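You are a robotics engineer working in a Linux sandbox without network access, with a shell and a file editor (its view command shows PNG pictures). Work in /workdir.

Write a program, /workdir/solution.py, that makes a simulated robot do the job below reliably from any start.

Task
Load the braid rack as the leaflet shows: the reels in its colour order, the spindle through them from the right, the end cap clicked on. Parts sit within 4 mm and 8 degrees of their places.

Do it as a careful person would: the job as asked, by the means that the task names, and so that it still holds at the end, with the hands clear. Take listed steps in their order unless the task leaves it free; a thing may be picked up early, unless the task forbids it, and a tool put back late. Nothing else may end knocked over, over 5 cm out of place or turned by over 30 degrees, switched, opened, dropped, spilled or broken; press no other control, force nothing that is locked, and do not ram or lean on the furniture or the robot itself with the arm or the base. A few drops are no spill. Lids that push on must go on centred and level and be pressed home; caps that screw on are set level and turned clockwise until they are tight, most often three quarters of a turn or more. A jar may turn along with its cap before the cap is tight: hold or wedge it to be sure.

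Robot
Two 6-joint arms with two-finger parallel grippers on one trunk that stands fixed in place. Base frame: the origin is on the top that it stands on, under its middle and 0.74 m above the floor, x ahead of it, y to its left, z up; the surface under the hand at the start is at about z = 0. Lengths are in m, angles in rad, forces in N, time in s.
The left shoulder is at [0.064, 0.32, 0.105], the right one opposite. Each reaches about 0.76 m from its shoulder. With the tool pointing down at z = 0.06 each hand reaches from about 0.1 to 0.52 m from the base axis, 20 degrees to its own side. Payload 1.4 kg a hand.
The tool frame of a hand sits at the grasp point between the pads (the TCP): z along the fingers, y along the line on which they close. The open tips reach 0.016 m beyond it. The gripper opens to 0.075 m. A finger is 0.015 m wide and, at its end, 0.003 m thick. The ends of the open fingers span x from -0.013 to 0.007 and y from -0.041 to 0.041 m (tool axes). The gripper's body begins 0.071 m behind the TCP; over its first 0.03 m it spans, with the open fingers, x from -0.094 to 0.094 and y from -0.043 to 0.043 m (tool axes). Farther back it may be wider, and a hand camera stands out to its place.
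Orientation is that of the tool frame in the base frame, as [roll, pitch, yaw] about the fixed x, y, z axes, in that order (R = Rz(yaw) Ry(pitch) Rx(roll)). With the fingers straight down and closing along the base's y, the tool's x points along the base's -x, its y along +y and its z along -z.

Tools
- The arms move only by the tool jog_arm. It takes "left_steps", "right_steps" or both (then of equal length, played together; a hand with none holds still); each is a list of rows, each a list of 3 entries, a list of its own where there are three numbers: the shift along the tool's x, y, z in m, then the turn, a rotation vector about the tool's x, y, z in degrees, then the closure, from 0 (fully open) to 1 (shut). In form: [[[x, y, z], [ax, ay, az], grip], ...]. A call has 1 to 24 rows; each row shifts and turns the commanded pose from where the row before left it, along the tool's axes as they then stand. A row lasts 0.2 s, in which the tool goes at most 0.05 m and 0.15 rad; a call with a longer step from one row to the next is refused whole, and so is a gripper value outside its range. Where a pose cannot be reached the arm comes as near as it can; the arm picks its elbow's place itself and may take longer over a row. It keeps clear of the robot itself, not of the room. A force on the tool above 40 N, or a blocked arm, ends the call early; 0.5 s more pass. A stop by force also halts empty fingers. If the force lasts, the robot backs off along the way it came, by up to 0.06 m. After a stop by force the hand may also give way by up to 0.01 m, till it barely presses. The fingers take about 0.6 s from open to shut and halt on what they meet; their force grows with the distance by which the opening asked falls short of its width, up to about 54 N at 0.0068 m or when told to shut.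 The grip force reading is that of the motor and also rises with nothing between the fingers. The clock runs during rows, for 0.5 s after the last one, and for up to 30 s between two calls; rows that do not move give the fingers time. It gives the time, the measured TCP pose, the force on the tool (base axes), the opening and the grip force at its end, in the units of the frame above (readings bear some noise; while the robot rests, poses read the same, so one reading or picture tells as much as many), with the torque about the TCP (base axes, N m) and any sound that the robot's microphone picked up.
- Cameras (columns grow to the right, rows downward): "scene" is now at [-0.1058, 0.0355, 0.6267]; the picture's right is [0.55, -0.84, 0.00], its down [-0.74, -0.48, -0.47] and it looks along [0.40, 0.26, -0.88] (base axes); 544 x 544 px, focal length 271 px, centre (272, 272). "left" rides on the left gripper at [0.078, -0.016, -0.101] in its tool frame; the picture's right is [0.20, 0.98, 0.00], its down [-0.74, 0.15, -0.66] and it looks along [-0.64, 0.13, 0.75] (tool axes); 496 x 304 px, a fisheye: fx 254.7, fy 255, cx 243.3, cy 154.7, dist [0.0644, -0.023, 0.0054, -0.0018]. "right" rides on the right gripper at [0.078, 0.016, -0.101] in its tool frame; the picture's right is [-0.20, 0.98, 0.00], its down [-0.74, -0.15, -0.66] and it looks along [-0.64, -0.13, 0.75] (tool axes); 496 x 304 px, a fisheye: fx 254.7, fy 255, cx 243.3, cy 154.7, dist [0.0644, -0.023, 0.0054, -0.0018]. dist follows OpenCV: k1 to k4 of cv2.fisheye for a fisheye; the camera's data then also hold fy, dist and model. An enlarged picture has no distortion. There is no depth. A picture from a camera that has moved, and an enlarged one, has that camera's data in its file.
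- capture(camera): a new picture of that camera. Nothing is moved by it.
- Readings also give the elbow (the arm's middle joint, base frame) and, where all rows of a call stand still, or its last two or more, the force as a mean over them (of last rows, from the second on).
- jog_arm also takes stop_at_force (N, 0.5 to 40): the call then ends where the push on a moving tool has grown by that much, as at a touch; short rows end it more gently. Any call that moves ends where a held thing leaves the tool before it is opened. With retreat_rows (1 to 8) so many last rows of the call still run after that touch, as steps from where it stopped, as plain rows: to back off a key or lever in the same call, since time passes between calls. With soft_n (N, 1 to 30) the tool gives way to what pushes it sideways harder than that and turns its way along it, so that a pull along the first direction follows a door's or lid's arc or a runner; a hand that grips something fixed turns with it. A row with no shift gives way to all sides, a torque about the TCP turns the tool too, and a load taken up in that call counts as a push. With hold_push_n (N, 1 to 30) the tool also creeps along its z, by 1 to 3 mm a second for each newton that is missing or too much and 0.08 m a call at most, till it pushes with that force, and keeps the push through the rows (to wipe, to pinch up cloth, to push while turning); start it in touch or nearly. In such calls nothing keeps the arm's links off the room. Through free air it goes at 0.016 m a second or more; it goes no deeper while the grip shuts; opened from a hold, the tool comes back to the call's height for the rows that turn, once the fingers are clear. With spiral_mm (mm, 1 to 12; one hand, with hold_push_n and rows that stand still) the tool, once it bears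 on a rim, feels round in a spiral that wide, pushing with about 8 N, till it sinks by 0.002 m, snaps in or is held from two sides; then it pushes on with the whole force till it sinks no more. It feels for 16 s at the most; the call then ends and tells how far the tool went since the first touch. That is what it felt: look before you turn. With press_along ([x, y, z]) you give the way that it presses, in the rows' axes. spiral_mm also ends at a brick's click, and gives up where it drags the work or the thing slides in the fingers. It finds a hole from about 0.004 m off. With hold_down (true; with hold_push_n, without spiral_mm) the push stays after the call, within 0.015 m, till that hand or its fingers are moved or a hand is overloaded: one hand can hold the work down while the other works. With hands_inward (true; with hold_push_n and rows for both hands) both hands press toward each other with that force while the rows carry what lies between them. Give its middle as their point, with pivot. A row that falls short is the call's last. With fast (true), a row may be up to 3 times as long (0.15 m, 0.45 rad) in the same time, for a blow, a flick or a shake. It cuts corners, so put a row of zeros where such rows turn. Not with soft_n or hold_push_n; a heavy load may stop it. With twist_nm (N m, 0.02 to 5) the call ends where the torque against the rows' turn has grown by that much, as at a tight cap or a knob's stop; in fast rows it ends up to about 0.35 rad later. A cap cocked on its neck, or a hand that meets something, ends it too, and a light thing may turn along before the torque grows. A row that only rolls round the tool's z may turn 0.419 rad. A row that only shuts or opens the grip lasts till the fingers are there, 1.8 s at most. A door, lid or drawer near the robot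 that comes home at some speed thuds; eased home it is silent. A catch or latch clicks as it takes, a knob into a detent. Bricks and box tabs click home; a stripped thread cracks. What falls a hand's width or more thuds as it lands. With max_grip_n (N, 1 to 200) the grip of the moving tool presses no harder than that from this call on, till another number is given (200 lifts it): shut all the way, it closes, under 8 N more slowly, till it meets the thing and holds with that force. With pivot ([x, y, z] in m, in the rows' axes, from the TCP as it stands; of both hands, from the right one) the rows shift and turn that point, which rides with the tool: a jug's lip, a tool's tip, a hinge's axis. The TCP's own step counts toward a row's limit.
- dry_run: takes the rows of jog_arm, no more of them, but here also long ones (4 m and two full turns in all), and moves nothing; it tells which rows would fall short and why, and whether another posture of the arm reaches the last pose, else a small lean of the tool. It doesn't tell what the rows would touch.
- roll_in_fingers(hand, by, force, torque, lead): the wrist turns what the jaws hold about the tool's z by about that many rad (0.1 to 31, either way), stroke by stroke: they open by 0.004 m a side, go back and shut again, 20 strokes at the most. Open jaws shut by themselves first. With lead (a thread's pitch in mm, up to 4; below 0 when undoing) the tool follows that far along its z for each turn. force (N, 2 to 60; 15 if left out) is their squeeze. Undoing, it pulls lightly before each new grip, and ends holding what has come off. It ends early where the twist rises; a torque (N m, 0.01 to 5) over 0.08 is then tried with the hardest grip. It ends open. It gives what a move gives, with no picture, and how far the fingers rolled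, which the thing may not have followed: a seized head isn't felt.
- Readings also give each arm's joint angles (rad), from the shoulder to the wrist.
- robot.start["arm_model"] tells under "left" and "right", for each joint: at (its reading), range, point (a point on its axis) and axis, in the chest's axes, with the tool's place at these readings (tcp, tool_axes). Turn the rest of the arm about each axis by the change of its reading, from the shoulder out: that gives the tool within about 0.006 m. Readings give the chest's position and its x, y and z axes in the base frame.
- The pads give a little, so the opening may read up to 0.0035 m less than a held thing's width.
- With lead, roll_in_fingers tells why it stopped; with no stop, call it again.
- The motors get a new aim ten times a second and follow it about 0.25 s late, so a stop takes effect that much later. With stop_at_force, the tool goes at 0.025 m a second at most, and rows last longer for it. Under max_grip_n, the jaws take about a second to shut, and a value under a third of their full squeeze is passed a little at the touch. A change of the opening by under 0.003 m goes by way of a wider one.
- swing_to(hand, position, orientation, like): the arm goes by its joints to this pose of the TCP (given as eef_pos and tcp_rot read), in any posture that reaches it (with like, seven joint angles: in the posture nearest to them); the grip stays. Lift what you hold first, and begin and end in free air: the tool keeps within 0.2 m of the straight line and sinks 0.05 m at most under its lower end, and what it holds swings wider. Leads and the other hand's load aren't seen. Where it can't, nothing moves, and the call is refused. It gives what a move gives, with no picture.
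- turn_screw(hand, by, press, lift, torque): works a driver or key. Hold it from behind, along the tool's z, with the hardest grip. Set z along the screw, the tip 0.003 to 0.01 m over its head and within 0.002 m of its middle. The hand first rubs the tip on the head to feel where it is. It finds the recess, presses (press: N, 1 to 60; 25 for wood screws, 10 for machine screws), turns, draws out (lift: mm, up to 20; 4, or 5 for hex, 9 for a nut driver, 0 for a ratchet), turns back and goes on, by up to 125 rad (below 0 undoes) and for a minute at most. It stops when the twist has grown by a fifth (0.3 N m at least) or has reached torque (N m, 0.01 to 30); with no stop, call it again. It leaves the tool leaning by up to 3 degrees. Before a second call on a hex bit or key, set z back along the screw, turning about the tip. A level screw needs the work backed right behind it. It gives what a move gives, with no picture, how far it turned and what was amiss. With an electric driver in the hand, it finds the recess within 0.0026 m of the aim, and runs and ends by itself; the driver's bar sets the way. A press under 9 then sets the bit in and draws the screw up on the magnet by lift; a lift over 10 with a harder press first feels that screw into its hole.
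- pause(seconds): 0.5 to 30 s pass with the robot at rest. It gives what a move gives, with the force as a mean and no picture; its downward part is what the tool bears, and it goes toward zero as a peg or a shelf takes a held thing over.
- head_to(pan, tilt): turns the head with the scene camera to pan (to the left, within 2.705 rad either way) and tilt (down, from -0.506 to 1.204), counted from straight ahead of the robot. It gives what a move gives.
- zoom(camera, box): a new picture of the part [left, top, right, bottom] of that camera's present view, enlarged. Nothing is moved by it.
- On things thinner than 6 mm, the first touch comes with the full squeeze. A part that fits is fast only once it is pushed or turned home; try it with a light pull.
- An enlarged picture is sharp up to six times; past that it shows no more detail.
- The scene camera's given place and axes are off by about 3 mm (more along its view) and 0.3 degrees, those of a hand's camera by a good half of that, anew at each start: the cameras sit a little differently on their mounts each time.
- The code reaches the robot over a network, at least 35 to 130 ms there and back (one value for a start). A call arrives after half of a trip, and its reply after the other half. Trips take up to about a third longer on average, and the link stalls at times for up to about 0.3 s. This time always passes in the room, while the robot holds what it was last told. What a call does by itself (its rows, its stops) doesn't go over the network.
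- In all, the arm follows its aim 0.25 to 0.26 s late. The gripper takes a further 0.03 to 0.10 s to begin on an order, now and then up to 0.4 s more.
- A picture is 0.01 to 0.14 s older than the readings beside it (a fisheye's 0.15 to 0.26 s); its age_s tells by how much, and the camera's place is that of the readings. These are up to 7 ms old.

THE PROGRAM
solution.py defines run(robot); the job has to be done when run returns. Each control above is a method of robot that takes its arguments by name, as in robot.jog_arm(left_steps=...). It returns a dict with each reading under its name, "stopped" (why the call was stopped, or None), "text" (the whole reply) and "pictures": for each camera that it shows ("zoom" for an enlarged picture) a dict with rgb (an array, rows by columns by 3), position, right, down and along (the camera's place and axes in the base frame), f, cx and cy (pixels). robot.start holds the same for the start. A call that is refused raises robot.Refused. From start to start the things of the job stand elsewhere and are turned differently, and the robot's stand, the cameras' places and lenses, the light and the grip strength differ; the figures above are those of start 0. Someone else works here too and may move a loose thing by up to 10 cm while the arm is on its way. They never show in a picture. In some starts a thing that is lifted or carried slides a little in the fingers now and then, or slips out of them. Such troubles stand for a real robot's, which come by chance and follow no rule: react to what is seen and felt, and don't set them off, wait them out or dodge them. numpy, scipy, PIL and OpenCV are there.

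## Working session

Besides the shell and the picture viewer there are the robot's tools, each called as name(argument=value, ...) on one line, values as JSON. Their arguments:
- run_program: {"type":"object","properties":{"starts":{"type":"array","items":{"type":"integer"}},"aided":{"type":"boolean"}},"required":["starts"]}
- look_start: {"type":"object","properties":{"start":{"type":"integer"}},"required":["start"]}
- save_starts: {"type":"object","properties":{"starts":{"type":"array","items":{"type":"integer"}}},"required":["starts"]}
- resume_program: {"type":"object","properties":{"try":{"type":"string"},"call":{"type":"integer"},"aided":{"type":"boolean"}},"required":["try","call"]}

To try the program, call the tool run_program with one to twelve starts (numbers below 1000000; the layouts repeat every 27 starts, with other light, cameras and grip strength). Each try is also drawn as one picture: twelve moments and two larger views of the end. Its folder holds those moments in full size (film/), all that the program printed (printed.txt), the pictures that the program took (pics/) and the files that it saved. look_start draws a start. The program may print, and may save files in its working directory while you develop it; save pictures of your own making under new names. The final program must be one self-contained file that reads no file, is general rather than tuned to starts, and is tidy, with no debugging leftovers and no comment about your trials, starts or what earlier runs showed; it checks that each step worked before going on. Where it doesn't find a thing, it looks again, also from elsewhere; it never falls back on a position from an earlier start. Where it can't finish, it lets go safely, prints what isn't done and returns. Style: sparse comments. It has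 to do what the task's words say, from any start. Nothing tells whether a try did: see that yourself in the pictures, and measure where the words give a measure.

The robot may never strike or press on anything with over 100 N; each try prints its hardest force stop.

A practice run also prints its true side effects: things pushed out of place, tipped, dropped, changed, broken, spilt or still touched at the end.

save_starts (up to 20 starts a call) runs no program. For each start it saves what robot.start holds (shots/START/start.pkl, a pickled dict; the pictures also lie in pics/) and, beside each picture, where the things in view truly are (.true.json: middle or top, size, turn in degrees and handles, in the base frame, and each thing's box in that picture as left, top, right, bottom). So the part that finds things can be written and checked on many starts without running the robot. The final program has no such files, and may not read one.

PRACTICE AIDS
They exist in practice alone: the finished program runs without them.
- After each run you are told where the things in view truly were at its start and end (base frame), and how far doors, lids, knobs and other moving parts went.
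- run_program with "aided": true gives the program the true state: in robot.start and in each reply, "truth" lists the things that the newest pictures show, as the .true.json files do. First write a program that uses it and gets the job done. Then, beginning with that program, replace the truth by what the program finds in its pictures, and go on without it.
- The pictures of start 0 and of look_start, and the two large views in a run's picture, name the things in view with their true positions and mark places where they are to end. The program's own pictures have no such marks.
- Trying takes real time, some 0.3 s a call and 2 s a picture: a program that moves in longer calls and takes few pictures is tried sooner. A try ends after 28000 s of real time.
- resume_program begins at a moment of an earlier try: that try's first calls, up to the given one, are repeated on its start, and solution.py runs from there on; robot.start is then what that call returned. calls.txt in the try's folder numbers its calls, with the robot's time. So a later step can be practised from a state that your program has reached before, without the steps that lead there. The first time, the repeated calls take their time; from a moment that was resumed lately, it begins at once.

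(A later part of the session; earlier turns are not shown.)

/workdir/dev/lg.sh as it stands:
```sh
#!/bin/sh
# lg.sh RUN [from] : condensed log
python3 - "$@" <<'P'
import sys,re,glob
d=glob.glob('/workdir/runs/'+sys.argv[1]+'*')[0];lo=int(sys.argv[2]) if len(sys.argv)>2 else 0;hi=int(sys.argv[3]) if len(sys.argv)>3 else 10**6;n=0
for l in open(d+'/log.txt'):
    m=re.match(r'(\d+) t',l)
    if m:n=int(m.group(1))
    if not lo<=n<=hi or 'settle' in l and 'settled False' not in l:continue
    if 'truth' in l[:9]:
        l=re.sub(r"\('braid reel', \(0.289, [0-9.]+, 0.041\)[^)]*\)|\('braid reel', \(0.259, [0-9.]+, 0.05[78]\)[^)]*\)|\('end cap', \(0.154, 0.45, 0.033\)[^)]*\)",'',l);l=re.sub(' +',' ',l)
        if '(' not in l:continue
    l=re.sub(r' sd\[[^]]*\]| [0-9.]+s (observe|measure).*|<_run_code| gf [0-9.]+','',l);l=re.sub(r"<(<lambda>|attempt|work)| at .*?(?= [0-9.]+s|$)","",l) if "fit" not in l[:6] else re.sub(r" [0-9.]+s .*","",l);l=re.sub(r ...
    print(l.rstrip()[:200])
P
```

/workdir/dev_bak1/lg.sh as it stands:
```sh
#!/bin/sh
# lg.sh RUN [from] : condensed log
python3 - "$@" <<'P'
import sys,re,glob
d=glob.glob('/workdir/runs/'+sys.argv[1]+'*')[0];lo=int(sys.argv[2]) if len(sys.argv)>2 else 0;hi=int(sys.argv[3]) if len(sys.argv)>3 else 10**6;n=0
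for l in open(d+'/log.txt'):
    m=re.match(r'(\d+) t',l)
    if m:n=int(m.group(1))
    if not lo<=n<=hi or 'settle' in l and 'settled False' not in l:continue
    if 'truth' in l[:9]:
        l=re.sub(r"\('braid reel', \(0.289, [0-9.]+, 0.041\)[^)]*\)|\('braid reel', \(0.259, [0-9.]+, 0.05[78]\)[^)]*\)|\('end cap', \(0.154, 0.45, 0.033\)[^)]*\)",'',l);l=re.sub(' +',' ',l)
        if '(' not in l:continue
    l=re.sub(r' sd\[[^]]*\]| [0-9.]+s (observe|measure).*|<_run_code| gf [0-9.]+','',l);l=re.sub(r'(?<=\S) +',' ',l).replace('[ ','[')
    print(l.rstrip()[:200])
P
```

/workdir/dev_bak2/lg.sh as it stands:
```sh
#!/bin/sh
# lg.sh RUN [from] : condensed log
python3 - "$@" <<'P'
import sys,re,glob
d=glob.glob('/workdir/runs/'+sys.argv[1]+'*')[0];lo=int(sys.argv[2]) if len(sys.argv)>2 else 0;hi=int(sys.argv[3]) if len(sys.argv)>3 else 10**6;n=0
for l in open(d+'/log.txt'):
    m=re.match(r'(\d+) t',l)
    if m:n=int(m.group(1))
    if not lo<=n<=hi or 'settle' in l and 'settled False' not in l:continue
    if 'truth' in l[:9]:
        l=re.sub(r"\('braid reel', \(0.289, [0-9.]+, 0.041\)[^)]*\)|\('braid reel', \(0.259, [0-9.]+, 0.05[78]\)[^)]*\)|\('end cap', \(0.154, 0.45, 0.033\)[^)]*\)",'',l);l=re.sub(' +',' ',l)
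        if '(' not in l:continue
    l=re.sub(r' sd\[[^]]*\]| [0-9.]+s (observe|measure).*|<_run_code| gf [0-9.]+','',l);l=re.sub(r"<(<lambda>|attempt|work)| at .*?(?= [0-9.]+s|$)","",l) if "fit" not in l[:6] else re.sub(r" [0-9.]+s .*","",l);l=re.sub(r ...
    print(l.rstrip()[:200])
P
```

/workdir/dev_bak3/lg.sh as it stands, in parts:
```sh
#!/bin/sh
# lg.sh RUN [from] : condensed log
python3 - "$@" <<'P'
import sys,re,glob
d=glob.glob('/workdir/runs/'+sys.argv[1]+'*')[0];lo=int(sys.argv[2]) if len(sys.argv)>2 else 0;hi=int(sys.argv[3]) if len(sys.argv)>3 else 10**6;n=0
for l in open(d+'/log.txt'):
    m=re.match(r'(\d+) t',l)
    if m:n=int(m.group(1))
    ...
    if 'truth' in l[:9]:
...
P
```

```bash
cd /workdir; for s in 107 108; do grep -h "TROUBLE\|!!\|###" runs/029_start$s/log.txt | cut -c1-120 | tr '\n' '|'; echo; grep HOLD runs/029_start$s/log.txt | awk '{if($2!=p){printf "\n%s",$0;p=$2} else last=$0}' | cut -c1-80; echo; done; n=$(grep "checkpoint green" runs/029_start108/log.txt | awk '{print $NF}'); dev/lg.sh 029_start108 $n $((n+38)) | grep -v "fit.* rack" | cut -c1-150
```

```text
  !! 350 None ['heard: snap']|

  HOLD red 0.5deg [-0.1 -0.2 -0. ]
  HOLD yellow 0.3deg [-0.2 -0.4  0.1]
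  HOLD green 0.3deg [-0.2  0.3 -0.9]
  HOLD blue 1.4deg [-0.1 -0.4 -0.7]
  HOLD pink 0.5deg [-0.2 -0.1  5.4]
  HOLD spindle 0.2deg [-0.2 -0.3 -0.9]
  HOLD cap 0.2deg [ 0.1 -0.5 -0.1]

  !! 366 None ['heard: snap']|

  HOLD red 16.7deg [-0.1 -0.9  5.3]
  HOLD yellow 3.2deg [-0.2 -1.   3.9]
  HOLD green 0.3deg [-0.1 -0.5 -0.3]
  HOLD blue 0.6deg [-0.2  0.3 -0.7]
  HOLD pink 0.4deg [-0.2 -0.4  0.6]
  HOLD spindle 0.3deg [-0.3 -0.3 -0.2]
  HOLD cap 0.3deg [ 0.1 -1.2  0.9]

38 t113.6 l travel<go_over<pick<fetch tcp[288.7 461.9 120.6] lag[2.5 2.9 -1. ][1.1 -0.3 0.7] F[0.8 1.1 0.8] gap 75.0
  fit035 reel call39 share 0.84 sup 107 chi 0 d[0.3 1.6 -1.1 -0.1 0. 0.4] at [292.2 476.6 43.3] ax[0.6 -0.2]
  fit036 reel call39 share 0.82 sup 104 chi 0 d[-0. 0. -0.1 -0.1 0. -0.1] at [292.1 476.6 43.3] ax[0.5 -0.3]
40 t118.5 l move<pick<fetch<load_reel tcp[292. 464.6 76.6] lag[0.5 2.3 -1.4][0.7 -0.1 0.7] F[0.4 -0.8 0.2] gap 75.0 {'stop_at_force': 18}
  fit037 reel call42 share 0.77 sup 73 chi 0 d[0.4 -0.9 -0.5 -0.3 -0. -0.1] at [292.5 475.7 42.8] ax[0.3 -0.5]
43 t122.4 l move<pick<fetch<load_reel tcp[290.8 465.6 51.8] lag[1.6 1. -2.1][0. -0.3 0.3] F[-0.7 0.3 1. ] gap 75.0 {'stop_at_force': 18}
45 t126.0 l set_grip<pick<fetch<load_reel tcp[292.7 466.5 48.3] lag[1. 0.7 -0. ][-0.1 0. 0.4] F[1.4 0.2 2. ] gap 52.9 {'max_grip_n': 30}
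46 t127.8 l move<rise<go_over<fetch tcp[294.8 468.5 133.3] lag[-1.5 -1.3 1.3][-0.2 0.3 -0.1] F[0.3 0.3 -2. ] gap 52.6
47 t130.2 l travel<go_over<fetch<load_reel tcp[266.1 298.9 133.7] lag[-1.9 2. 0.5][0.9 -0.1 0.7] F[0.9 -1.4 -0.6] gap 52.6
  fit038 reel call48 share 0.68 sup 55 chi 7 d[0.3 -0.6 -7.7 -16.5 -0. 0.2] at [266.7 307.1 120.4] ax[-1.7 -18.3]
  HOLD red 16.7deg [-0.1 -0.9 5.3]
49 t134.2 l let_go tcp[267.4 298.4 134.6] lag[-1.7 1.9 0.6][0.7 -0.1 0.5] F[0.3 -0.4 -0.3] gap 52.6
50 t135.2 l move<rise<put_down<let_go tcp[270.2 298.8 144.4] lag[-2.3 -0.4 0.4][-0.3 0.3 -0.4] F[0.4 -0.4 -1.2] gap 52.6
  fit040 reel call51 share 0.84 sup 57 chi 0 d[0.2 1.4 -0.7 -3. -0. -0.5] at [271.7 308. 130.1] ax[-3.4 -21.3]
  PLAN cost 0.6 of 24 in 0.5s grip [263.2 34.3 48.4] z [-0.5 0.3 100. ] x [50.1 -86.5 0.5] [0, 0, 0]
52 t141.8 l travel<go_over<put_down<let_go tcp[250.7 24.2 136.9] lag[1.7 2.4 2. ][0.5 -0.9 0.1] F[0.6 -0.8 0.1] gap 52.6
  fit042 reel call53 share 0.87 sup 58 chi 0 d[0. 0.4 -0.2 -0. -0. -0.1] at [263.3 30.1 126.2] ax[-62.6 -1.7]
54 t145.2 l move<bring<put_down<let_go tcp[249.3 25.6 70.4] lag[2.2 -0.6 -0.7][-0.3 -1. 0.5] F[0.1 0.4 -0.2] gap 52.6
56 t147.2 l slide<put_down<let_go tcp[251. 25.7 66.8] lag[2.8 -0.8 -0.7][0.1 -0.9 0.3] F[0.8 -0.2 0.7] gap 52.6
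57 t148.2 l slide<put_down<let_go tcp[250.9 26. 63.9] lag[2.9 -1.2 -0.8][0.1 -0.9 0.3] F[0.3 0.7 0.1] gap 52.6
58 t149.2 l slide<put_down<let_go tcp[251.1 25.3 60.6] lag[2.8 -0.5 -0.6][0.2 -0.9 0.3] F[0.5 0. 0.5] gap 52.6
59 t150.2 l slide<put_down<let_go tcp[251.3 25.3 57.8] lag[2.6 -0.6 -0.8][0.2 -0.9 0.3] F[0.5 -0.3 0.2] gap 52.6
60 t151.2 l slide<put_down<let_go tcp[251.2 25.5 54.9] lag[2.5 -1.1 -0.9][0.2 -0.8 0.1] F[-0.4 0.8 0.3] gap 52.6
61 t152.2 l slide<put_down<let_go tcp[251.3 25.5 52.2] lag[2.4 -1.1 -1.2][0.2 -0.8 0.3] F[0. -0.6 -0.1] gap 52.6
62 t153.2 l slide<put_down<let_go tcp[251.7 25.6 50.9] lag[2.3 -1. -2.9][-0. -0.7 0.4] F[-2. -0.9 4.5] gap 52.6
63 t154.2 l slide<put_down<let_go tcp[252.2 25.5 50.5] lag[1.9 -0.7 -5.5][-0.3 -0.3 0.6] F[-3. -1.4 8.4] gap 52.6
64 t155.2 l slide<put_down<let_go tcp[252.8 25.5 51. ] lag[1.5 -1.2 -3.5][-0.4 -0.1 0.6] F[-2. -1.3 5.7] gap 52.6
65 t156.4 l set_grip<release<let_go tcp[253.2 26. 50.5] lag[0.5 -1.6 -3. ][-0.3 -0.1 0.5] F[-0.7 -0.1 -0.7] gap 74.8
66 t158.0 l move<rise<release<let_go tcp[254. 24.3 119. ] lag[-0.4 0.9 0. ][0.1 0. 0.1] F[-0.8 -0.8 -0.8] gap 74.8
  fit044 reel call67 share 0.80 sup 91 chi 0 d[-1.9 -1.3 1.1 -1.3 0. 0.3] at [263.3 33.3 42. ] ax[-59.8 -0.5]
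  fit045 reel call67 share 0.72 sup 83 chi 0 d[-0. 0. -0. 0. 0. 0.] at [263.3 33.3 42. ] ax[-59.7 -0.5]
  PLAN cost 1.4 of 2398 in 0.8s grip [0. -3. 0.] z [0. 45.4 -89.1] x [0. -89.1 -45.4] [0, 0, 0, 0]
68 t162.9 l travel<go_over<pick<fetch tcp[256.8 31.5 121.5] lag[-0.8 -1.7 -1.5][-0.3 0.7 -0.5] F[1.4 -2.8 0.8] gap 74.8
  fit046 reel call69 share 0.82 sup 114 chi 0 d[1.4 0.2 -0.7 -0. -0. 0.1] at [264.1 32.2 41.3] ax[-59.6 -0.6]
  fit047 reel call69 share 0.79 sup 110 chi 0 d[0.1 -0.3 0.4 0.1 -0. -0.1] at [263.9 32. 41.7] ax[-59.6 -0.4]
70 t168.7 l move<pick<fetch<load_reel tcp[256.9 28.5 76.5] lag[-0.6 -0.7 -2.8][-0.2 0.6 -0.5] F[-0.8 0.6 1. ] gap 74.8 {'stop_at_force': 18}
  fit048 reel call72 share 0.74 sup 98 chi 0 d[0.4 0.8 0. 0.4 0. 0.1] at [264.8 32.1 41.8] ax[-59.6 -0.1]
73 t172.6 l move<pick<fetch<load_reel tcp[254.6 28.8 50.6] lag[2.2 -1.5 -2. ][-0. -0.2 0.1] F[-0.8 0.1 0.6] gap 74.8 {'stop_at_force': 18}
75 t176.1 l set_grip<pick<fetch<load_reel tcp[256.3 25.6 48.1] lag[2. 0.6 -1. ][0.1 -0.3 0.3] F[0.4 0.3 1. ] gap 53.0 {'max_grip_n': 30}
76 t177.9 l move<rise<go_over<fetch tcp[256.5 24.3 134.8] lag[0.2 0.6 0.4][0.2 0.1 0.1] F[-0.2 1.1 -1.9] gap 53.0
77 t180.5 l travel<go_over<fetch<load_reel tcp[265.5 299.6 134.8] lag[-0.7 -0.5 0.4][-0.5 0.2 0.8] F[0.1 0. 0. ] gap 53.0
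  fit049 reel call78 share 0.91 sup 97 chi 2 d[1.5 -0.1 -3.5 -5.3 -0. -0.1] at [266.5 310. 124.9] ax[-2.6 -5.8]
  HOLD red 5.2deg [-0.1 -1.4 2.5]
79 t185.0 l move<bring<load_reel tcp[262.6 296.3 121.5] lag[0.9 1.8 -0.6][1. 0. 0.6] F[0.4 0.7 0.4] gap 53.0
   settled False [-0.1 0.7 1.4] [-0.9 -0.8 0. ]
  fit051 reel call81 share 0.90 sup 97 chi 0 d[0. 0.1 -0.1 0. -0. 0.1] at [264.1 309.6 110.9] ax[-0.3 -0.9]
  HOLD red 5.1deg [-0.2 -1.5 2.6]
82 t188.9 l slide<load_reel tcp[263.1 300. 113.5] lag[1.4 1.2 -1. ][0.8 -0.3 0.3] F[0.4 -0.1 0.2] gap 53.0
83 t190.1 l slide<load_reel tcp[263.2 299.7 105.6] lag[1.7 1. -1.3][0.7 -0.4 0.5] F[0. 0.8 1.2] gap 53.0
  fit053 reel call84 share 0.91 sup 97 chi 0 d[0. -0. 0. -0.1 0. -0.1] at [263.4 311. 96.8] ax[-0.3 -0.2]
  HOLD red 5.2deg [-0.1 -1.4 2.5]
85 t193.4 l slide<load_reel tcp[263. 299.7 98.4] lag[2.3 0.8 -2.1][0.6 -0.4 0.6] F[0.6 0.6 -0.3] gap 53.0
86 t194.8 l slide<load_reel tcp[263.9 299.5 90.2] lag[1.8 0.8 -1.9][0.6 -0.4 0.7] F[-0.9 0.4 0.3] gap 53.0
87 t195.8 l slide<load_reel tcp[263.9 299.5 85.3] lag[2. 0.7 -2. ][0.5 -0.5 0.4] F[-0.6 0.6 1.1] gap 53.0
  fit055 reel call88 share 0.91 sup 98 chi 0 d[0. -0. -0. 0.1 0. -0.1] at [264. 310.8 76.4] ax[0.1 0.1]
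  HOLD red 5.0deg [-0.2 -1.4 2.5]
89 t198.8 l move<bring<load_reel tcp[263.7 302.6 87.6] lag[0.5 0.4 -0.9][-0.1 0.2 -0.4] F[0.6 -0.4 -1.1] gap 53.0
  fit057 reel call92 share 0.91 sup 97 chi 0 d[0. -0.1 0. 0. -0. -0. ] at [263.7 314.7 78.1] ax[0.1 -0.2]
  HOLD red 5.0deg [-0.2 -1.4 2.5]
93 t203.9 l slide<load_reel tcp[263.4 303.5 83.2] lag[1. 0.4 -1.4][0.2 0. 0. ] F[0.3 -1.2 0.6] gap 53.0
94 t204.9 l slide<load_reel tcp[265. 303.4 79.5] lag[-0.4 0.6 -1.1][0.5 0. -0.1] F[-0.3 -0.2 1.1] gap 53.0
  fit059 reel call95 share 0.88 sup 90 chi 0 d[-0. 0.2 -0. 0.1 0. -0.1] at [265.1 314.7 70.6] ax[-0.1 -0.3]
  HOLD red 5.0deg [-0.1 -1.5 2.5]
96 t207.7 l slide<load_reel tcp[262.9 302.3 75.6] lag[1.2 1.4 -0.8][0.5 -0.3 0.2] F[-0.6 -1. 0.5] gap 53.0
97 t208.7 l slide<load_reel tcp[263.5 302.6 72.5] lag[0.9 1. -1.1][0.7 -0.3 0.3] F[0.1 -0.3 0.7] gap 53.0
98 t209.8 l slide<load_reel tcp[262.8 302.5 68.8] lag[1.4 1.1 -1. ][0.8 -0.5 0.3] F[-0.2 -0.6 0.8] gap 53.0
  fit061 reel call99 share 0.75 sup 69 chi 0 d[-0. 0. -0.1 -0.1 0. -0.1] at [263. 313.9 59.7] ax[-0.4 -0.5]
  HOLD red 5.1deg [-0.1 -1.6 2.6]
100 t212.7 l slide<load_reel tcp[263.6 302.4 67.2] lag[0.8 1.1 -2.5][0.6 -0.5 0.5] F[0.6 -1.7 7.2] gap 53.0
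101 t213.9 l set_grip<release<confirm<load_reel tcp[263.6 302.5 65.4] lag[0.8 0.7 -0.8][0.4 -0.3 0.2] F[-0.2 -0.3 1.1] gap 75.0
102 t215.3 l move<rise<release<confirm tcp[266.7 301.7 118.2] lag[-2.2 0.5 1.5][0. 0.3 -0.1] F[-0.6 0.8 -1.4] gap 75.0
  fit064 reel call103 share 0.77 sup 91 chi 0 d[0.2 -0. 1. -1.1 0. 0.5] at [264.1 314.1 58.4] ax[0.6 -1.3]
  PLAN cost 0.2 of 2398 in 0.2s grip [0. 0. 0.] z [0. 30.9 -95.1] x [0. -95.1 -30.9] [0, 0, 0, 0]
104 t221.2 l travel<go_over<pick<fetch tcp[286.6 634.9 121.6] lag[3.5 -1. -1.8][-0.1 -0.1 -0.8] F[-2.2 -2. -0.9] gap 75.0
  fit065 reel call105 share 0.77 sup 110 chi 0 d[3.1 3.7 -0.4 0.5 0. -0.4] at [294. 643.4 45.5] ax[0.5 1. ]
  fit066 reel call105 share 0.76 sup 108 chi 0 d[-0. 0.2 -0.4 -0.3 -0. -0.1] at [293.9 643.6 45.1] ax[0.3 0.7]
106 t226.6 l move<pick<fetch<load_reel tcp[291.2 639.5 80.5] lag[2. -0.7 -2.7][-0.1 -0.2 -0.7] F[-0.9 -1.1 0.8] gap 75.0 {'stop_at_force': 18}
  fit067 reel call108 share 0.71 sup 89 chi 0 d[0.1 -0.2 0.1 -0. -0. 0.4] at [294. 643.5 45.2] ax[0.8 0.6]
109 t230.7 l move<pick<fetch<load_reel tcp[293.3 638.2 55.7] lag[1. -0.2 -2.8][0.3 -0. 0.3] F[-0.3 0.2 0.5] gap 75.0 {'stop_at_force': 18}
114 t236.7 l set_grip<pick<fetch<load_reel tcp[293.9 638.8 52.8] lag[-1.2 -1.3 -1. ][0.1 0.2 0.4] F[2. 0. 1.9] gap 52.9 {'max_grip_n': 30}
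115 t238.5 l move<rise<go_over<fetch tcp[294.6 640.1 137.8] lag[-1.4 -1. -1.2][-0.4 0.3 0.2] F[-1.2 -2. -1.3] gap 52.9
116 t242.5 l travel<go_over<fetch<load_reel tcp[263.3 275.6 136.3] lag[0.4 0.9 0.3][0.4 -0. 0.3] F[-0.6 0.7 -0.2] gap 52.7
  fit068 reel call117 share 0.80 sup 99 chi 1 d[-0.1 1.3 -4. -3. -0. -0.1] at [263.9 281.3 124.5] ax[-1. -4.2]
  HOLD yellow 3.2deg [-0.2 -1. 3.9]
118 t246.8 l move<bring<load_reel tcp[261. 273.5 124.5] lag[2.8 1.1 -0.7][0.7 -0.2 0.4] F[-0.2 0.1 -0.3] gap 52.7
  fit070 reel call120 share 0.82 sup 101 chi 0 d[-0.1 0. -0.1 -0.3 0. -0. ] at [262.7 281.4 112.2] ax[-0.2 -0.6]
  HOLD yellow 3.5deg [-0.1 -1. 3.9]
121 t250.9 l slide<load_reel tcp[263.8 274.2 116.8] lag[1.9 1.1 -1.8][0.6 -0.3 0.5] F[0.1 0.2 0.8] gap 52.7
122 t252.1 l slide<load_reel tcp[264.2 274.3 109. ] lag[1.7 1. -2. ][0.7 -0.4 0.4] F[0.8 0.4 0. ] gap 52.7
  fit072 reel call123 share 0.84 sup 104 chi 0 d[-0. 0.1 -0.1 -0.1 0. 0. ] at [264.3 280.9 97.6] ax[0.2 -0.4]
  HOLD yellow 3.6deg [-0.1 -1.1 4. ]
124 t255.2 l slide<load_reel tcp[263.9 274.2 100.6] lag[2.3 1.1 -1.6][0.8 -0.6 0.4] F[-0.2 0.3 0.1] gap 52.7
125 t256.4 l slide<load_reel tcp[265.6 273.6 93. ] lag[0.8 1.6 -2. ][0.8 -0.6 0.3] F[0.1 0.5 -0.1] gap 52.7
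126 t257.4 l slide<load_reel tcp[264.6 274.3 87.5] lag[1.4 1.1 -1.6][0.6 -0.5 0.3] F[0.4 -0.4 0.1] gap 52.7
  fit074 reel call127 share 0.81 sup 100 chi 0 d[-0. 0. -0.1 -0.1 0. 0.1] at [264.7 281.1 76. ] ax[0.2 -0.1]
  HOLD yellow 3.7deg [-0.1 -1.1 4. ]
128 t260.1 l move<bring<load_reel tcp[264.9 275.8 88.8] lag[-0.1 0.4 0.7][-0.1 0.1 -0.3] F[0.3 -0.1 -0.9] gap 52.7
  fit076 reel call132 share 0.82 sup 101 chi 0 d[0. -0. 0. 0. -0. -0.1] at [263.8 283.1 78.7] ax[-0.2 -0.1]
  HOLD yellow 3.7deg [-0.1 -1.1 4. ]
133 t266.1 l slide<load_reel tcp[261.1 277. 87.8] lag[0.3 -1.5 -1.4][-0.3 -0. 0.2] F[0.3 0.3 0.2] gap 52.7
134 t267.1 l slide<load_reel tcp[262. 276.6 84.8] lag[0.4 -1.3 -1.8][-0.3 0.1 0.4] F[0.6 -0.1 -0.2] gap 52.7
  fit078 reel call135 share 0.80 sup 99 chi 0 d[-0. 0.1 -0. -0. 0. 0. ] at [262.2 283.4 73.3] ax[-0.4 -0.1]
  HOLD yellow 3.7deg [-0.1 -1.2 4. ]
136 t269.6 l slide<load_reel tcp[262.1 276.9 82.1] lag[1.2 -1.1 -2.5][-0.1 -0.1 0.5] F[0.3 -0.3 0.4] gap 52.7
137 t270.7 l slide<load_reel tcp[263.4 276.5 78.2] lag[0.5 -1.3 -2. ][-0. -0.1 0.6] F[0. -1. 0.1] gap 52.3
138 t271.6 l slide<load_reel tcp[263.5 276.8 74.5] lag[0.6 -1.6 -1.9][-0. -0.2 0.6] F[0. -0.2 0. ] gap 52.3
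  fit080 reel call139 share 0.71 sup 74 chi 2 d[0.3 -0.7 -1.2 -0.1 -0. -0.2] at [263.9 282.8 61.8] ax[-0.3 -0.2]
  HOLD yellow 3.8deg [-0.3 -0.5 5.1]
140 t274.4 l slide<load_reel tcp[263.2 275.3 71.8] lag[0.2 -1.1 -2.8][-0.3 -0. 0.7] F[1.5 -0.8 11.8] gap 52.3
141 t275.9 l set_grip<release<confirm<load_reel tcp[262.9 275.9 69.5] lag[0.7 -1.3 -0.5][-0.2 0. 0.6] F[0.1 0.4 0.8] gap 74.5
142 t277.3 l move<rise<release<confirm tcp[263.7 275.6 120. ] lag[0.1 -0.6 0.2][-0.1 0.2 -0.1] F[-0.3 0.7 -0.5] gap 74.5
  fit083 reel call143 share 0.72 sup 89 chi 1 d[0.1 -0.5 1.9 0.1 0. 0.1] at [264.1 282.6 59.4] ax[0.2 -0. ]
  PLAN cost 0.5 of 2398 in 0.6s grip [0. -1. 0.] z [0. 30.9 -95.1] x [0. -95.1 -30.9] [0, 0, 0, 0]
144 t282.2 l travel<go_over<pick<fetch tcp[287.9 414.1 119.7] lag[2.2 0.2 -0.1][-0.4 -0.5 -0.7] F[-2.1 -0.5 -1.3] gap 74.5
  fit084 reel call145 share 0.83 sup 119 chi 0 d[3.7 3.1 -2. 0.3 0. 0.1] at [295.2 422.9 43.4] ax[0.2 0.2]
  fit085 reel call145 share 0.78 sup 112 chi 0 d[-0. 0.1 -0.1 0. -0. -0.1] at [295.1 422.9 43.2] ax[0. 0.2]
146 t287.2 l move<pick<fetch<load_reel tcp[294.2 418. 77.8] lag[0.8 -1.2 -1.8][-0.5 -0.3 -0.4] F[0.5 0.3 0.5] gap 74.5 {'stop_at_force': 18}
  fit086 reel call148 share 0.78 sup 108 chi 0 d[-0.1 0.4 0. 0. 0. 0.5] at [295. 423.3 43.3] ax[0.5 0.3]
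149 t290.9 l move<pick<fetch<load_reel tcp[294.3 417.1 53.2] lag[0.6 0.2 -2.2][0.1 -0.1 0.4] F[-0.2 -0.2 0.2] gap 74.5 {'stop_at_force': 18}
151 t293.7 l set_grip<pick<fetch<load_reel tcp[294.9 417.2 50.4] lag[0.4 0.2 -1.1][0.2 -0.2 0.3] F[-1.2 -1. 0.9] gap 52.7 {'max_grip_n': 30}
152 t295.5 l move<rise<go_over<fetch tcp[295.7 419.2 135.9] lag[0. -2.1 0.2][-0. 0.4 -0.3] F[0.7 -0.9 -0.8] gap 52.7
153 t297.6 l travel<go_over<fetch<load_reel tcp[264.8 244.9 137.9] lag[-1.1 -0.4 -1.8][0. 0.5 0.7] F[1.7 0.1 1.1] gap 52.7
  fit087 reel call154 share 0.77 sup 95 chi 0 d[-0.1 0.6 -0.3 0.1 0. -0. ] at [265.7 251.3 130.2] ax[-2.1 -1.9]
  HOLD green 0.3deg [-0.1 -0.5 -0.3]
155 t301.8 l move<bring<load_reel tcp[262.1 243. 122.4] lag[1.6 0.2 -2.4][0.6 -0.4 0.6] F[0.5 -0.3 0.3] gap 52.7
  fit089 reel call158 share 0.80 sup 99 chi 0 d[0. -0. 0. 0. -0. -0.1] at [263.6 250.3 111.6] ax[-0.1 -0.1]
  HOLD green 0.2deg [-0.2 -0.5 -0.4]
159 t306.7 l slide<load_reel tcp[263.9 244.3 111.2] lag[2.4 0.3 -1.5][0.4 -0.4 0.5] F[1. 0.4 0.7] gap 52.7
160 t307.9 l slide<load_reel tcp[265.1 243.7 103.6] lag[1.3 0.8 -1.9][0.3 -0.2 0.2] F[0.5 -0.7 0.3] gap 52.7
  fit091 reel call161 share 0.80 sup 99 chi 0 d[-0. -0.1 0. -0.3 0. -0. ] at [265.3 250.2 96.2] ax[0.4 -0.1]
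  HOLD green 0.1deg [-0.2 -0.4 -0.4]
162 t310.9 l slide<load_reel tcp[265.1 243.6 95.3] lag[1.3 0.8 -1.9][0.3 -0. 0.1] F[0.1 0.4 0.8] gap 52.7
163 t312.1 l slide<load_reel tcp[264.8 244.7 87.7] lag[1.4 -0.7 -2.3][0.3 -0. -0.2] F[-0.5 -0.4 0.7] gap 52.7
164 t313.1 l slide<load_reel tcp[265. 244.4 84.2] lag[1. -0.7 -2.6][0.3 0.1 -0.4] F[-1.1 -0.3 1.1] gap 52.7
  fit093 reel call165 share 0.81 sup 100 chi 0 d[-0. 0. -0. -0.1 -0. -0.1] at [265.2 251. 76.8] ax[0.4 -0.2]
  HOLD green 0.1deg [-0.1 -0.4 -0.4]
166 t315.3 l move<bring<load_reel tcp[265.5 245.1 85.9] lag[-0.8 0.1 -0.5][-0.1 0.3 -0.4] F[-0.5 -0.1 -1.3] gap 52.7
  fit095 reel call169 share 0.81 sup 100 chi 0 d[0. 0. -0. 0. -0. -0.1] at [264.4 252.7 78.4] ax[0.3 -0.1]
  HOLD green 0.2deg [-0.2 -0.4 -0.4]
170 t319.6 l slide<load_reel tcp[261. 247.4 83.2] lag[0.2 -1.7 -2.3][-0.3 -0.1 -0.4] F[0. -0.6 -0.2] gap 52.7
171 t320.6 l slide<load_reel tcp[261.6 246.4 80.3] lag[0.8 -1.4 -2.9][-0.3 -0.2 -0.1] F[0.2 -0.7 0.6] gap 52.7
  fit097 reel call172 share 0.77 sup 94 chi 0 d[-0. 0. 0. 0.2 -0. -0. ] at [261.8 253. 72.9] ax[-0.3 0.2]
< truncated lines 163-235 >
...]
  HOLD pink 0.3deg [-0.2 -0.2 0.3]
241 t421.4 l move<bring<load_reel tcp[265.1 186.6 86.3] lag[-0.7 -0.3 0.9][-0.2 0.1 0.1] F[0.3 0.3 -0.6] gap 52.9
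   settled False [0.8 -0. 0.4] [0.4 0.1 -0.1]
  fit133 reel call247 share 0.65 sup 63 chi 0 d[-0. -0.1 0.1 -0.1 -0. -0.1] at [263.4 189.6 77.9] ax[-0.1 -0.1]
  HOLD pink 0.2deg [-0.2 -0.1 0.2]
248 t429.2 l slide<load_reel tcp[261.7 186.6 83.6] lag[0.7 -1.7 -0. ][-0.4 -0.1 0.3] F[0.5 -1.1 0.7] gap 52.9
249 t430.2 l slide<load_reel tcp[261.6 186.2 80.4] lag[1.5 -1.8 -0.3][-0.4 -0.2 0.3] F[1. -0.7 0.6] gap 52.9
  fit135 reel call250 share 0.66 sup 58 chi 0 d[-0. -0.1 0. 0. -0. -0. ] at [261.8 189.6 71.5] ax[-0.2 -0.1]
  HOLD pink 0.3deg [-0.2 -0.1 0.2]
251 t432.6 l slide<load_reel tcp[263.9 185.5 77.4] lag[0.4 -0.9 -0.6][-0.2 -0.2 0.6] F[0.8 0.5 0.6] gap 52.9
252 t433.6 l slide<load_reel tcp[263.8 186. 74.1] lag[0.6 -1.4 -0.7][-0.1 -0.1 0.7] F[-0.8 -0.1 0.8] gap 52.9
253 t434.5 l slide<load_reel tcp[263.5 186.2 70.2] lag[1. -1.7 -0.3][-0.1 -0.2 0.9] F[0.1 0.3 -0.2] gap 52.9
  fit137 reel call254 share 0.76 sup 52 chi 0 d[0.2 -0. 0.1 0.1 -0. 0. ] at [264. 189.6 61.3] ax[-0.2 -0.1]
  HOLD pink 0.4deg [-0.3 -0. 0.2]
255 t437.4 l slide<load_reel tcp[263.5 185. 68.2] lag[0.2 -0.9 -1.8][-0. -0.1 0.6] F[0.4 0.4 6.4] gap 52.9
256 t438.6 l set_grip<release<confirm<load_reel tcp[262.4 185.4 66.9] lag[1.4 -1.3 -0.6][-0.2 -0.1 0.6] F[-0.2 0.4 0.8] gap 74.6
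257 t440.0 l move<rise<release<confirm tcp[263.9 185. 117.5] lag[-0.6 -0. 1.8][0.1 0.3 0.1] F[-0.6 0.2 -1.4] gap 74.6
  fit140 reel call258 share 0.86 sup 66 chi 1 d[-0.3 -0.4 1.5 0.2 0. -0.1] at [263.9 189.8 59.1] ax[-0. 0.1]
259 t444.5 l travel<park tcp[264.7 502.7 134.9] lag[-0.7 -2.8 1.4][-0.8 -0.2 -0.7] F[-1.2 -2. -0.9] gap 74.6
  fit141 spindle call261 share 0.68 sup 110 chi 1 d[-1.9 -1.3 1.6 0.6 0. -1.6] at [160.5 26.6 35.9] ax[0.4 0.6]
  fit142 spindle call261 share 0.68 sup 110 chi 0 d[-0.1 0. 0.1 -0. -0. -0. ] at [160.5 26.6 36. ] ax[0.4 0.5]
  PLAN cost 0.0 of 674 in 0.0s grip [0. -99. 0.] z [0. 46.9 -88.3] x [0. -88.3 -46.9] [0, 0, 0, 0]
262 t451.2 r travel<go_over<pick<fetch tcp[162.7 -83.4 120.6] lag[0. 3.2 -1.2][1.2 0.3 -0.5] F[0.6 1. 0.9] gap 46.4
  fit143 spindle call263 share 0.70 sup 119 chi 0 d[0.1 2.5 1.7 -0.7 -0. -0.4] at [160.6 29.1 37.8] ax[-0. -0.2]
  fit144 spindle call263 share 0.70 sup 119 chi 0 d[-0. -0. 0. -0. -0. -0.] at [160.6 29.1 37.8] ax[-0. -0.2]
264 t455.9 r move<pick<fetch<thread_spindle tcp[160.5 -79.5 70.5] lag[0.1 3.2 -0.6][0.4 0.2 -0.2] F[0.4 0. 0.3] gap 46.4 {'stop_at_force': 18}
  fit145 spindle call267 share 0.68 sup 112 chi 3 d[-2.4 -1.5 -1.2 -0.4 -0. 0.5] at [158.2 27.6 36.5] ax[0.5 -0.6]
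268 t460.6 r move<pick<fetch<thread_spindle tcp[159.1 -80.1 45.4] lag[-0.5 2.5 -1. ][0.4 -0.3 0.5] F[0.2 0.2 1.3] gap 46.4 {'stop_at_force': 18}
271 t463.8 r set_grip<pick<fetch<thread_spindle tcp[158.5 -77.7 44.1] lag[0. 2.1 -0.4][0.4 -0.4 0.5] F[0.6 0.5 1.8] gap 23.0 {'max_grip_n': 200}
272 t465.4 r move<rise<go_over<fetch tcp[157.8 -78.6 118.9] lag[1. 1.6 2.2][0.1 -0.1 -0.3] F[0.4 -0.8 -2.3] gap 23.0
273 t466.8 r travel<go_over<fetch<thread_spindle tcp[264.8 -73.1 120.9] lag[-1.4 1.3 -0.2][0.8 0.3 0.9] F[-1.1 -1. -1.3] gap 23.0
  fit146 spindle call274 share 0.64 sup 56 chi 0 d[0.3 0.5 -0.2 -0. 0. -0.4] at [267.1 32.5 112.6] ax[-1.1 -1. ]
  HOLD spindle 0.3deg [-0.3 -0.3 -0.2]
275 t471.1 r move<bring<approach<thread_spindle tcp[261.5 -74.2 65.1] lag[2.1 4.4 0.5][1. -0.2 0.6] F[0.6 0.1 0.1] gap 23.0
  fit148 spindle call278 share 0.67 sup 59 chi 0 d[0.1 0.2 -0.2 -0.1 0. -0.1] at [264.6 37.6 58.8] ax[0. -0.5]
  HOLD spindle 0.3deg [-0.3 -0.5 -0.2]
279 t476.1 r slide<approach<thread_spindle tcp[263. -58.8 64.7] lag[3.1 3.1 2.1][1.1 -0.3 -0.1] F[-1.5 -1.2 -1.7] gap 23.0
  fit150 spindle call280 share 0.68 sup 59 chi 0 d[0. -0. -0. -0. -0. 0.] at [260.7 47.1 58. ] ax[1.4 -0.1]
  HOLD spindle 0.3deg [-0.3 -0.4 -0.2]
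  fit153 spindle call281 share 0.74 sup 82 chi 0 d[0.1 -0. 0.2 0.1 0. -0.1] at [261.3 46.4 58.8] ax[1.2 0.1]
282 t480.6 r nudge<approach<thread_spindle tcp[266.1 -58.7 65.6] lag[2.5 2.7 1.8][0.9 -0.2 -0. ] F[-1.3 -0.7 -1. ] gap 23.0
283 t481.6 r nudge<approach<thread_spindle tcp[266.1 -58.6 65.6] lag[2.9 2.6 1.4][0.9 -0.2 -0.1] F[-1.8 -0.9 -0.6] gap 23.0
  fit154 spindle call284 share 0.69 sup 60 chi 0 d[-0.2 -0. -0.1 -0. 0. 0.1] at [264.7 47.3 59.4] ax[0.9 0.2]
  HOLD spindle 0.2deg [-0.3 -0.4 -0.2]
  fit157 spindle call285 share 0.72 sup 79 chi 0 d[0. -0. 0.4 0. -0. 0. ] at [263.7 47.2 59.3] ax[1. 0.2]
286 t486.0 r nudge<approach<thread_spindle tcp[267. -58.4 65.2] lag[2.5 2.4 1.1][0.9 -0.1 -0. ] F[-1.3 -1.3 -0.7] gap 23.0
  fit158 spindle call287 share 0.68 sup 59 chi 0 d[-0. -0. -0.5 -0.1 0. 0. ] at [265.9 47.5 58.8] ax[0.8 0.1]
  HOLD spindle 0.2deg [-0.3 -0.4 -0.3]
  fit161 spindle call288 share 0.75 sup 81 chi 0 d[0. -0.2 0.3 0. -0. -0. ] at [265.6 47.3 59.1] ax[0.8 0.1]
289 t490.1 r slide<thread_spindle tcp[267.2 -54. 65.6] lag[2.6 2.7 0.8][0.9 -0.3 -0.1] F[-0.6 -1.5 -1.3] gap 23.0
290 t491.1 r slide<thread_spindle tcp[266.4 -48.9 65.8] lag[3. 3.2 0.8][0.8 -0.4 -0.3] F[-0.5 -1.2 -0.2] gap 23.0
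291 t492.1 r slide<thread_spindle tcp[266. -44.4 65.7] lag[3.1 4. 1. ][1. -0.5 -0.2] F[-0.4 -1.3 -2.1] gap 23.0
292 t493.1 r slide<thread_spindle tcp[265.4 -40.8 65.3] lag[3.7 3.2 1.4][1. -0.5 -0.2] F[-0.6 -1.4 -1.3] gap 23.0
293 t494.2 r slide<thread_spindle tcp[265.6 -30. 66.3] lag[3.3 2.6 0.6][0.8 -0.7 -0.4] F[-1.4 -0.7 -1.1] gap 23.0
294 t495.4 r slide<thread_spindle tcp[265.1 -19.5 65.3] lag[3.4 2.2 1.4][0.4 -0.8 -0.6] F[-1.1 -1.3 -0.5] gap 23.0
  fit162 spindle call295 share 0.71 sup 60 chi 0 d[-0.2 -0.1 -0.1 0. 0. 0.1] at [264. 86.2 59.8] ax[0.8 0.5]
  HOLD spindle 0.2deg [-0.3 -0.2 -0.4]
296 t498.1 r slide<thread_spindle tcp[265.1 -11.9 64.8] lag[3.6 3.2 1.6][0.5 -0.8 -0.4] F[-1.2 -1.5 -0.7] gap 23.0
297 t499.3 r slide<thread_spindle tcp[265.9 -0.2 65.7] lag[2.5 1.7 1.1][0.3 -0.6 -0.5] F[-0.9 -2.1 -1. ] gap 23.0
298 t500.5 r slide<thread_spindle tcp[265.6 9. 65.7] lag[2.2 2.6 1.2][0.3 -0.6 -0.6] F[-1.9 -1. -1.7] gap 23.0
  fit164 spindle call299 share 0.67 sup 52 chi 0 d[-0.1 -0.1 0.2 0.1 -0. 0.1] at [265.3 114.6 59.6] ax[0.3 0.1]
  HOLD spindle 0.2deg [-0.3 -0.1 -0.4]
300 t503.3 r slide<thread_spindle tcp[265.7 18.7 65.6] lag[1.6 2.7 1.1][0.2 -0.6 -0.7] F[-1. -1.5 -0.1] gap 23.0
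301 t504.5 r slide<thread_spindle tcp[265. 28.6 65.2] lag[1.9 2.9 1.6][0.1 -0.5 -0.6] F[-0.8 -2.2 -1.6] gap 23.0
302 t505.8 r slide<thread_spindle tcp[265.3 39.1 66.3] lag[1.5 2.6 0.6][-0.2 -0.2 -0.7] F[-1.2 -2. -1.8] gap 23.0
  fit166 spindle call303 share 0.68 sup 48 chi 0 d[-0. -0.1 0. -0. 0. -0. ] at [265.3 144.6 60.5] ax[0.2 0.2]
  HOLD spindle 0.2deg [-0.2 -0.1 -0.5]
304 t508.8 r slide<thread_spindle tcp[265.6 51.2 65.2] lag[1.3 0.7 1.1][-0.1 -0.4 -0.5] F[-1.2 -1.7 0. ] gap 23.0
305 t510.0 r slide<thread_spindle tcp[266.2 61.8 66.1] lag[0.3 0.3 0.4][-0. -0.2 -0.6] F[-1.2 -1.9 -1.9] gap 23.0
306 t511.2 r slide<thread_spindle tcp[265.2 72.5 65.3] lag[0.5 -0.4 1.1][-0.1 0.1 -0.6] F[0. -0.8 -0.9] gap 23.0
  fit168 spindle call307 share 0.65 sup 41 chi 0 d[-0.4 -0.1 -0. -0. 0. 0.2] at [265. 178. 58.9] ax[0.3 -0. ]
  HOLD spindle 0.1deg [-0.2 -0. -0.5]
308 t514.0 r slide<thread_spindle tcp[265.5 81.4 65.6] lag[-0.1 0. 0.7][0.1 -0.1 -0.6] F[-1.2 -2.7 -1.4] gap 23.0
309 t515.3 r slide<thread_spindle tcp[265.1 91.3 65.7] lag[-0.1 0.3 0.6][0.1 -0.2 -0.5] F[-0.3 -2. -0.3] gap 23.0
310 t516.5 r slide<thread_spindle tcp[264.3 101.5 65.7] lag[0.6 0.1 0.5][-0. -0.3 -0.6] F[-0.7 -1.9 -2.3] gap 23.0
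  fit170 spindle call311 share 0.53 sup 30 chi 0 d[-0.1 -0.3 -0.1 -0.1 -0. 0. ] at [264.2 206.6 59.3] ax[0.2 -0.1]
  fit171 spindle call311 share 0.53 sup 31 chi 0 d[-0.1 -0.6 -0. -0.1 0. 0. ] at [264.2 206.4 59.3] ax[0.1 -0.2]
  HOLD spindle 0.1deg [-0.1 0.5 -0.7]
312 t521.6 r slide<thread_spindle tcp[263.9 109.8 65. ] lag[0.8 -0.2 0.8][0. -0.3 -0.6] F[-1. -2.8 -0.5] gap 23.0
313 t522.6 r slide<thread_spindle tcp[264.5 114. 66.1] lag[0.2 -0.4 -0.3][-0.1 -0.2 -0.6] F[-1.9 -2.5 -1.5] gap 23.0
314 t523.6 r slide<thread_spindle tcp[264.9 117.4 65.6] lag[-0.2 0.3 0.2][0. -0.3 -0.5] F[-0.3 -2.3 -1.2] gap 23.0
315 t524.6 r slide<thread_spindle tcp[264.6 120.5 66. ] lag[0.1 1.2 -0.2][0. -0.3 -0.6] F[-1.3 -2.7 -0.3] gap 23.0
316 t525.6 r slide<thread_spindle tcp[264.2 123.9 65.7] lag[0.5 0.6 0. ][0. -0.2 -0.6] F[-1.2 -2.5 -0.5] gap 23.0
317 t526.8 r slide<thread_spindle tcp[265. 132.8 66.1] lag[-0.2 -1.2 -0.5][-0. -0.2 -0.6] F[-0.5 -2.7 -2.1] gap 23.0
318 t527.8 r slide<thread_spindle tcp[264.4 136.7 65.5] lag[0.2 0.4 -0.1][0.1 -0.2 -0.6] F[-1.8 -3.1 -1.5] gap 23.0
  fit173 spindle call319 share 0.57 sup 31 chi 0 d[-0.3 -0. -0.1 -0.1 -0. 0.1] at [264.1 241.6 58.9] ax[0.2 -0.3]
  fit174 spindle call319 share 0.57 sup 32 chi 0 d[-0.3 0.1 -0.1 -0. -0. 0.2] at [264. 241.7 58.9] ax[0.3 -0.3]
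  HOLD spindle 0.3deg [-0.1 0.5 -0.7]
320 t533.0 r set_grip<release<confirm<thread_spindle tcp[264.2 137.1 64.6] lag[0. 0.2 -0.3][0.1 -0.2 -0.6] F[-0.9 -1.9 -0.5] gap 45.2
321 t534.4 r move<rise<release<confirm tcp[265. 139.9 120.2] lag[-1.6 -2.5 -0.2][-0.4 0.2 0. ] F[-0.5 -0.4 -0.2] gap 45.2
  fit177 spindle call322 share 0.67 sup 53 chi 0 d[-0.5 -1.1 -0.5 0.2 0. -0.2] at [263.5 241.1 58.5] ax[-0.1 0.1]
323 t540.3 r travel<park tcp[262.8 -229. 137.9] lag[0.3 -1.3 -0.6][-0.5 -0.1 0.8] F[0.8 0.2 0.8] gap 45.2
  PLAN cost 0.0 of 667 in 0.0s grip [0. 2. 3.5] z [0. -17.4 -98.5] x [0. -98.5 17.4] [0, 0, 0, 0]
324 t542.0 l travel<go_over<pick<fetch tcp[156.7 452.1 118.2] lag[-0.9 -1.5 1. ][-0.1 -0.4 -0.4] F[0. 0.8 0. ] gap 45.8
  fit178 cap call325 share 0.74 sup 83 chi 0 d[0.8 2.7 -2.3 0.1 -0. -0.5] at [156.6 452.4 30.5] ax[0.5 0.3]
  fit179 cap call325 share 0.71 sup 78 chi 0 d[0.1 -0.3 1.1 -0.2 -0. -0.2] at [156.7 452.1 31.6] ax[0.4 0. ]
326 t547.4 l move<pick<fetch<fit_cap tcp[156.3 451.8 70.1] lag[0. 0.5 -0.5][0.3 -0.4 -0.3] F[0.5 -0.3 1.5] gap 45.8 {'stop_at_force': 18}
  fit180 cap call328 share 0.71 sup 78 chi 0 d[-0.1 -0.2 0.6 -0.3 -0. 0.1] at [156.5 451.8 32.2] ax[0.4 -0.2]
329 t551.1 l move<pick<fetch<fit_cap tcp[155.5 452.4 46. ] lag[1.1 0.6 -0.9][-0.1 -0.2 -0. ] F[-0.2 -0.4 0.6] gap 45.8 {'stop_at_force': 18}
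331 t553.3 l set_grip<pick<fetch<fit_cap tcp[156.6 452.7 44.6] lag[0.8 0.7 -0.4][0.2 -0.3 -0.1] F[-0.9 -0.6 2.9] gap 22.7 {'max_grip_n': 200}
332 t555.1 l move<rise<go_over<fetch tcp[158. 454.8 123.5] lag[-1.4 -1.2 3. ][-0.1 0. 0.2] F[-0.5 -0.3 -0.7] gap 22.7
333 t557.0 l travel<go_over<fetch<fit_cap tcp[261.9 383.7 126.3] lag[1. 0.8 0.5][-0. -0.4 0.8] F[-1.4 -0.8 -1.4] gap 22.7
  fit181 cap call334 share 0.77 sup 66 chi 0 d[-0.1 0.9 -1.3 0.1 0. -0. ] at [261.8 383.7 112.6] ax[-1.1 -0.1]
  HOLD cap 0.3deg [0.1 -1.2 0.9]
335 t560.6 r set_grip<back_up_spindle<fit_cap tcp[262.7 -229.8 137.9] lag[0.4 -0.5 -0.5][-0.4 -0.2 0.5] F[0.3 0.5 -0.1] gap 0.0
336 t561.6 r move<rise<go_over<back_up_spindle tcp[263.1 -230.4 154.9] lag[-0.2 0.2 0.3][-0.2 0.2 0.2] F[-0.2 -0.4 -1. ] gap 0.0
337 t564.5 r travel<go_over<back_up_spindle<fit_cap tcp[263.2 97.1 156.5] lag[2.5 3.4 -0.8][0.7 0.4 -0.3] F[-0.8 -0.6 0.6] gap 0.0
339 t567.3 r move<bring<back_up_spindle<fit_cap tcp[264.1 101.4 88.3] lag[-0.3 1.2 -0.8][0.4 0.4 -0.2] F[0.1 -1.1 0.5] gap 0.0
341 t569.8 r move<bring<back_up_spindle<fit_cap tcp[264.1 99.8 63. ] lag[0. 1.8 -1.1][0.3 0.2 0.1] F[-0.7 0.7 1.6] gap 0.0
344 t572.8 r slide<fit_cap tcp[265.3 106.6 62.8] lag[-0.3 2.1 -0.4][0.5 0.3 0.1] F[-1.1 -1.6 -0.6] gap 0.0
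345 t573.8 r slide<fit_cap tcp[264.9 112.6 62.7] lag[0.1 1.1 -0.4][0.2 0.2 0.1] F[-1.2 -2.6 -0.5] gap 0.0
346 t574.8 r slide<fit_cap tcp[266.4 118.5 63.3] lag[-1.2 0.6 -0.9][-0.1 0.3 0. ] F[-2. -2.9 -0.6] gap 0.0
347 t575.8 r slide<fit_cap tcp[266.5 123.1 62.7] lag[-1.2 1.2 -0.2][0. 0.1 -0.1] F[-1.4 -2.3 -0.8] gap 0.0
348 t576.8 r slide<fit_cap tcp[264.1 124.4 61.8] lag[0.2 5.4 0.8][1.1 -0.3 0.1] F[-1. -5.5 1. ] gap 0.0
349 t577.8 r slide<fit_cap tcp[263.4 124.3 61.5] lag[0.9 10.5 1. ][2.3 -0.5 0.6] F[-1.5 -9.1 5.9] gap 0.0
350 t578.8 r slide<fit_cap tcp[263.9 122.7 59.5] lag[-0.2 5. 2.7][1.6 -0.2 0.7] F[0.7 -0.9 3.7] gap 0.0
351 t580.4 l move<bring<approach<fit_cap tcp[263.8 383.2 72.7] lag[0.1 0.6 -1. ][0.1 0. 0.8] F[0.1 0.2 0.7] gap 22.7
  fit185 cap call353 share 0.76 sup 65 chi 0 d[-0.1 0.1 -0.3 0. 0. -0.1] at [263.5 383.8 57.4] ax[-0.4 -0.3]
  HOLD cap 0.4deg [0.2 -1.3 1.2]
354 t583.9 l slide<approach<fit_cap tcp[263.3 374. 69.5] lag[1.1 -0.5 1.2][0.2 -0.4 0.6] F[0.4 1.2 0.9] gap 22.7
  fit187 cap call355 share 0.73 sup 60 chi 0 d[-0.1 0.1 -0.2 0.1 0. -0. ] at [263. 374.2 55.3] ax[0.3 -0.1]
  HOLD cap 0.4deg [0.2 -1.4 1.3]
  fit190 cap call356 share 0.65 sup 32 chi 1 d[0.3 -0.4 1.2 -0. -0. -0. ] at [262.4 374.1 56.1] ax[0.4 -0.2]
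357 t587.9 l nudge<approach<fit_cap tcp[263.1 373.7 71.2] lag[1.6 -0.2 1. ][0.1 -0.3 0.4] F[0.4 0.2 0.5] gap 22.7
  fit191 cap call358 share 0.73 sup 63 chi 0 d[-0.1 0.1 -0.6 0.1 0. -0. ] at [263. 373.9 57.6] ax[0.4 0.3]
  HOLD cap 0.5deg [0.2 -1.3 0.8]
  fit194 cap call359 share 0.70 sup 39 chi 1 d[0.3 -0.3 1.1 0.2 -0. -0. ] at [263.3 373.5 58.6] ax[0.5 0.4]
360 t591.6 l slide<fit_cap tcp[265. 368.9 71.9] lag[0. -0.6 0.4][-0.1 -0.3 0.4] F[-0.1 0.7 0.1] gap 22.7
361 t592.6 l slide<fit_cap tcp[265.1 365.4 71.6] lag[0.6 -2.7 1.1][-0.6 -0.1 0.6] F[0.3 2. 0.1] gap 22.7
362 t593.6 l slide<fit_cap tcp[264.3 360.5 71.4] lag[1.4 -2.6 1.3][-0.6 -0.3 0.7] F[-0.4 1.5 -0.7] gap 22.7
363 t594.6 l slide<fit_cap tcp[264.9 356.5 71.4] lag[0.7 -2.9 1.3][-0.7 -0. 0.7] F[0.6 1.8 -0.4] gap 22.7
364 both l [260.9 347.1 71.4] [178.7 -11.2 -91. ] F[1.1 4.2 -0.3] r [261.1 122.5 58.2] [178.1 35.6 -92.4] F[0.2 -4.2 -1.2]
365 both l [261.1 346.5 71.7] [178.8 -11.4 -91.1] F[0.4 7.3 -0.2] r [261. 123.3 58.8] [178. 35.8 -92.4] F[0.1 -5.6 -0.8]
  !! 366 None ['heard: snap']
366 both l [260.5 345.3 71.6] [178.6 -11.7 -90.9] F[-0.5 9.4 -1.2] r [260.7 124.4 59.8] [178.1 35.9 -92.3] F[-0.5 -12.4 -2.7]
367 both l [259.5 347.7 71.6] [178.5 -11.3 -90.6] F[-0.9 1. 0.9] r [261.5 121.5 57.7] [178.1 35.5 -92.4] F[-0.5 -3.4 -2.6]
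368 t601.6 r fit_cap tcp[264.4 110.8 59.3] lag[-0.4 1.6 2.9][1. -0.4 0.7] F[1.6 1.5 0.1] gap 0.0
369 t602.9 l set_grip<release<confirm<fit_cap tcp[265.4 354.6 71.6] lag[1.3 -1.1 1.2][-0.6 -0.1 0.6] F[0.2 0.3 0.6] gap 44.5
370 t604.3 l move<rise<release<confirm tcp[266.6 355.9 118. ] lag[-1.1 -1.3 1.9][0. 0.1 -0. ] F[0. -0.3 -0.8] gap 44.5
  fit196 cap call371 share 0.85 sup 37 chi 0 d[0.1 -0.4 -1.1 0. -0. 0.1] at [264.1 354.7 57.1] ax[0.2 -0.1]
372 t607.1 r move<rise<park<finish tcp[266.1 113. 117.8] lag[-1.3 -1.6 2.1][-0.2 0.1 -0. ] F[0.1 -0.8 -1.1] gap 0.0
373 t610.4 r travel<park<finish tcp[263.9 -226.6 136.9] lag[-0.1 -2.6 0.4][-0.8 -0.1 0.7] F[0.9 0.9 1.8] gap 0.0
374 t611.4 l let_go<finish tcp[266.2 355.9 119. ] lag[-0.7 -1. 1.4][0. 0. -0.] F[1. 0. 0.] gap 44.5
375 t613.0 l travel<park<finish tcp[267.7 498.7 136.3] lag[-3.3 0.3 -0.6][0. 0.5 -0.5] F[-1.2 -2.5 -1. ] gap 44.5
```

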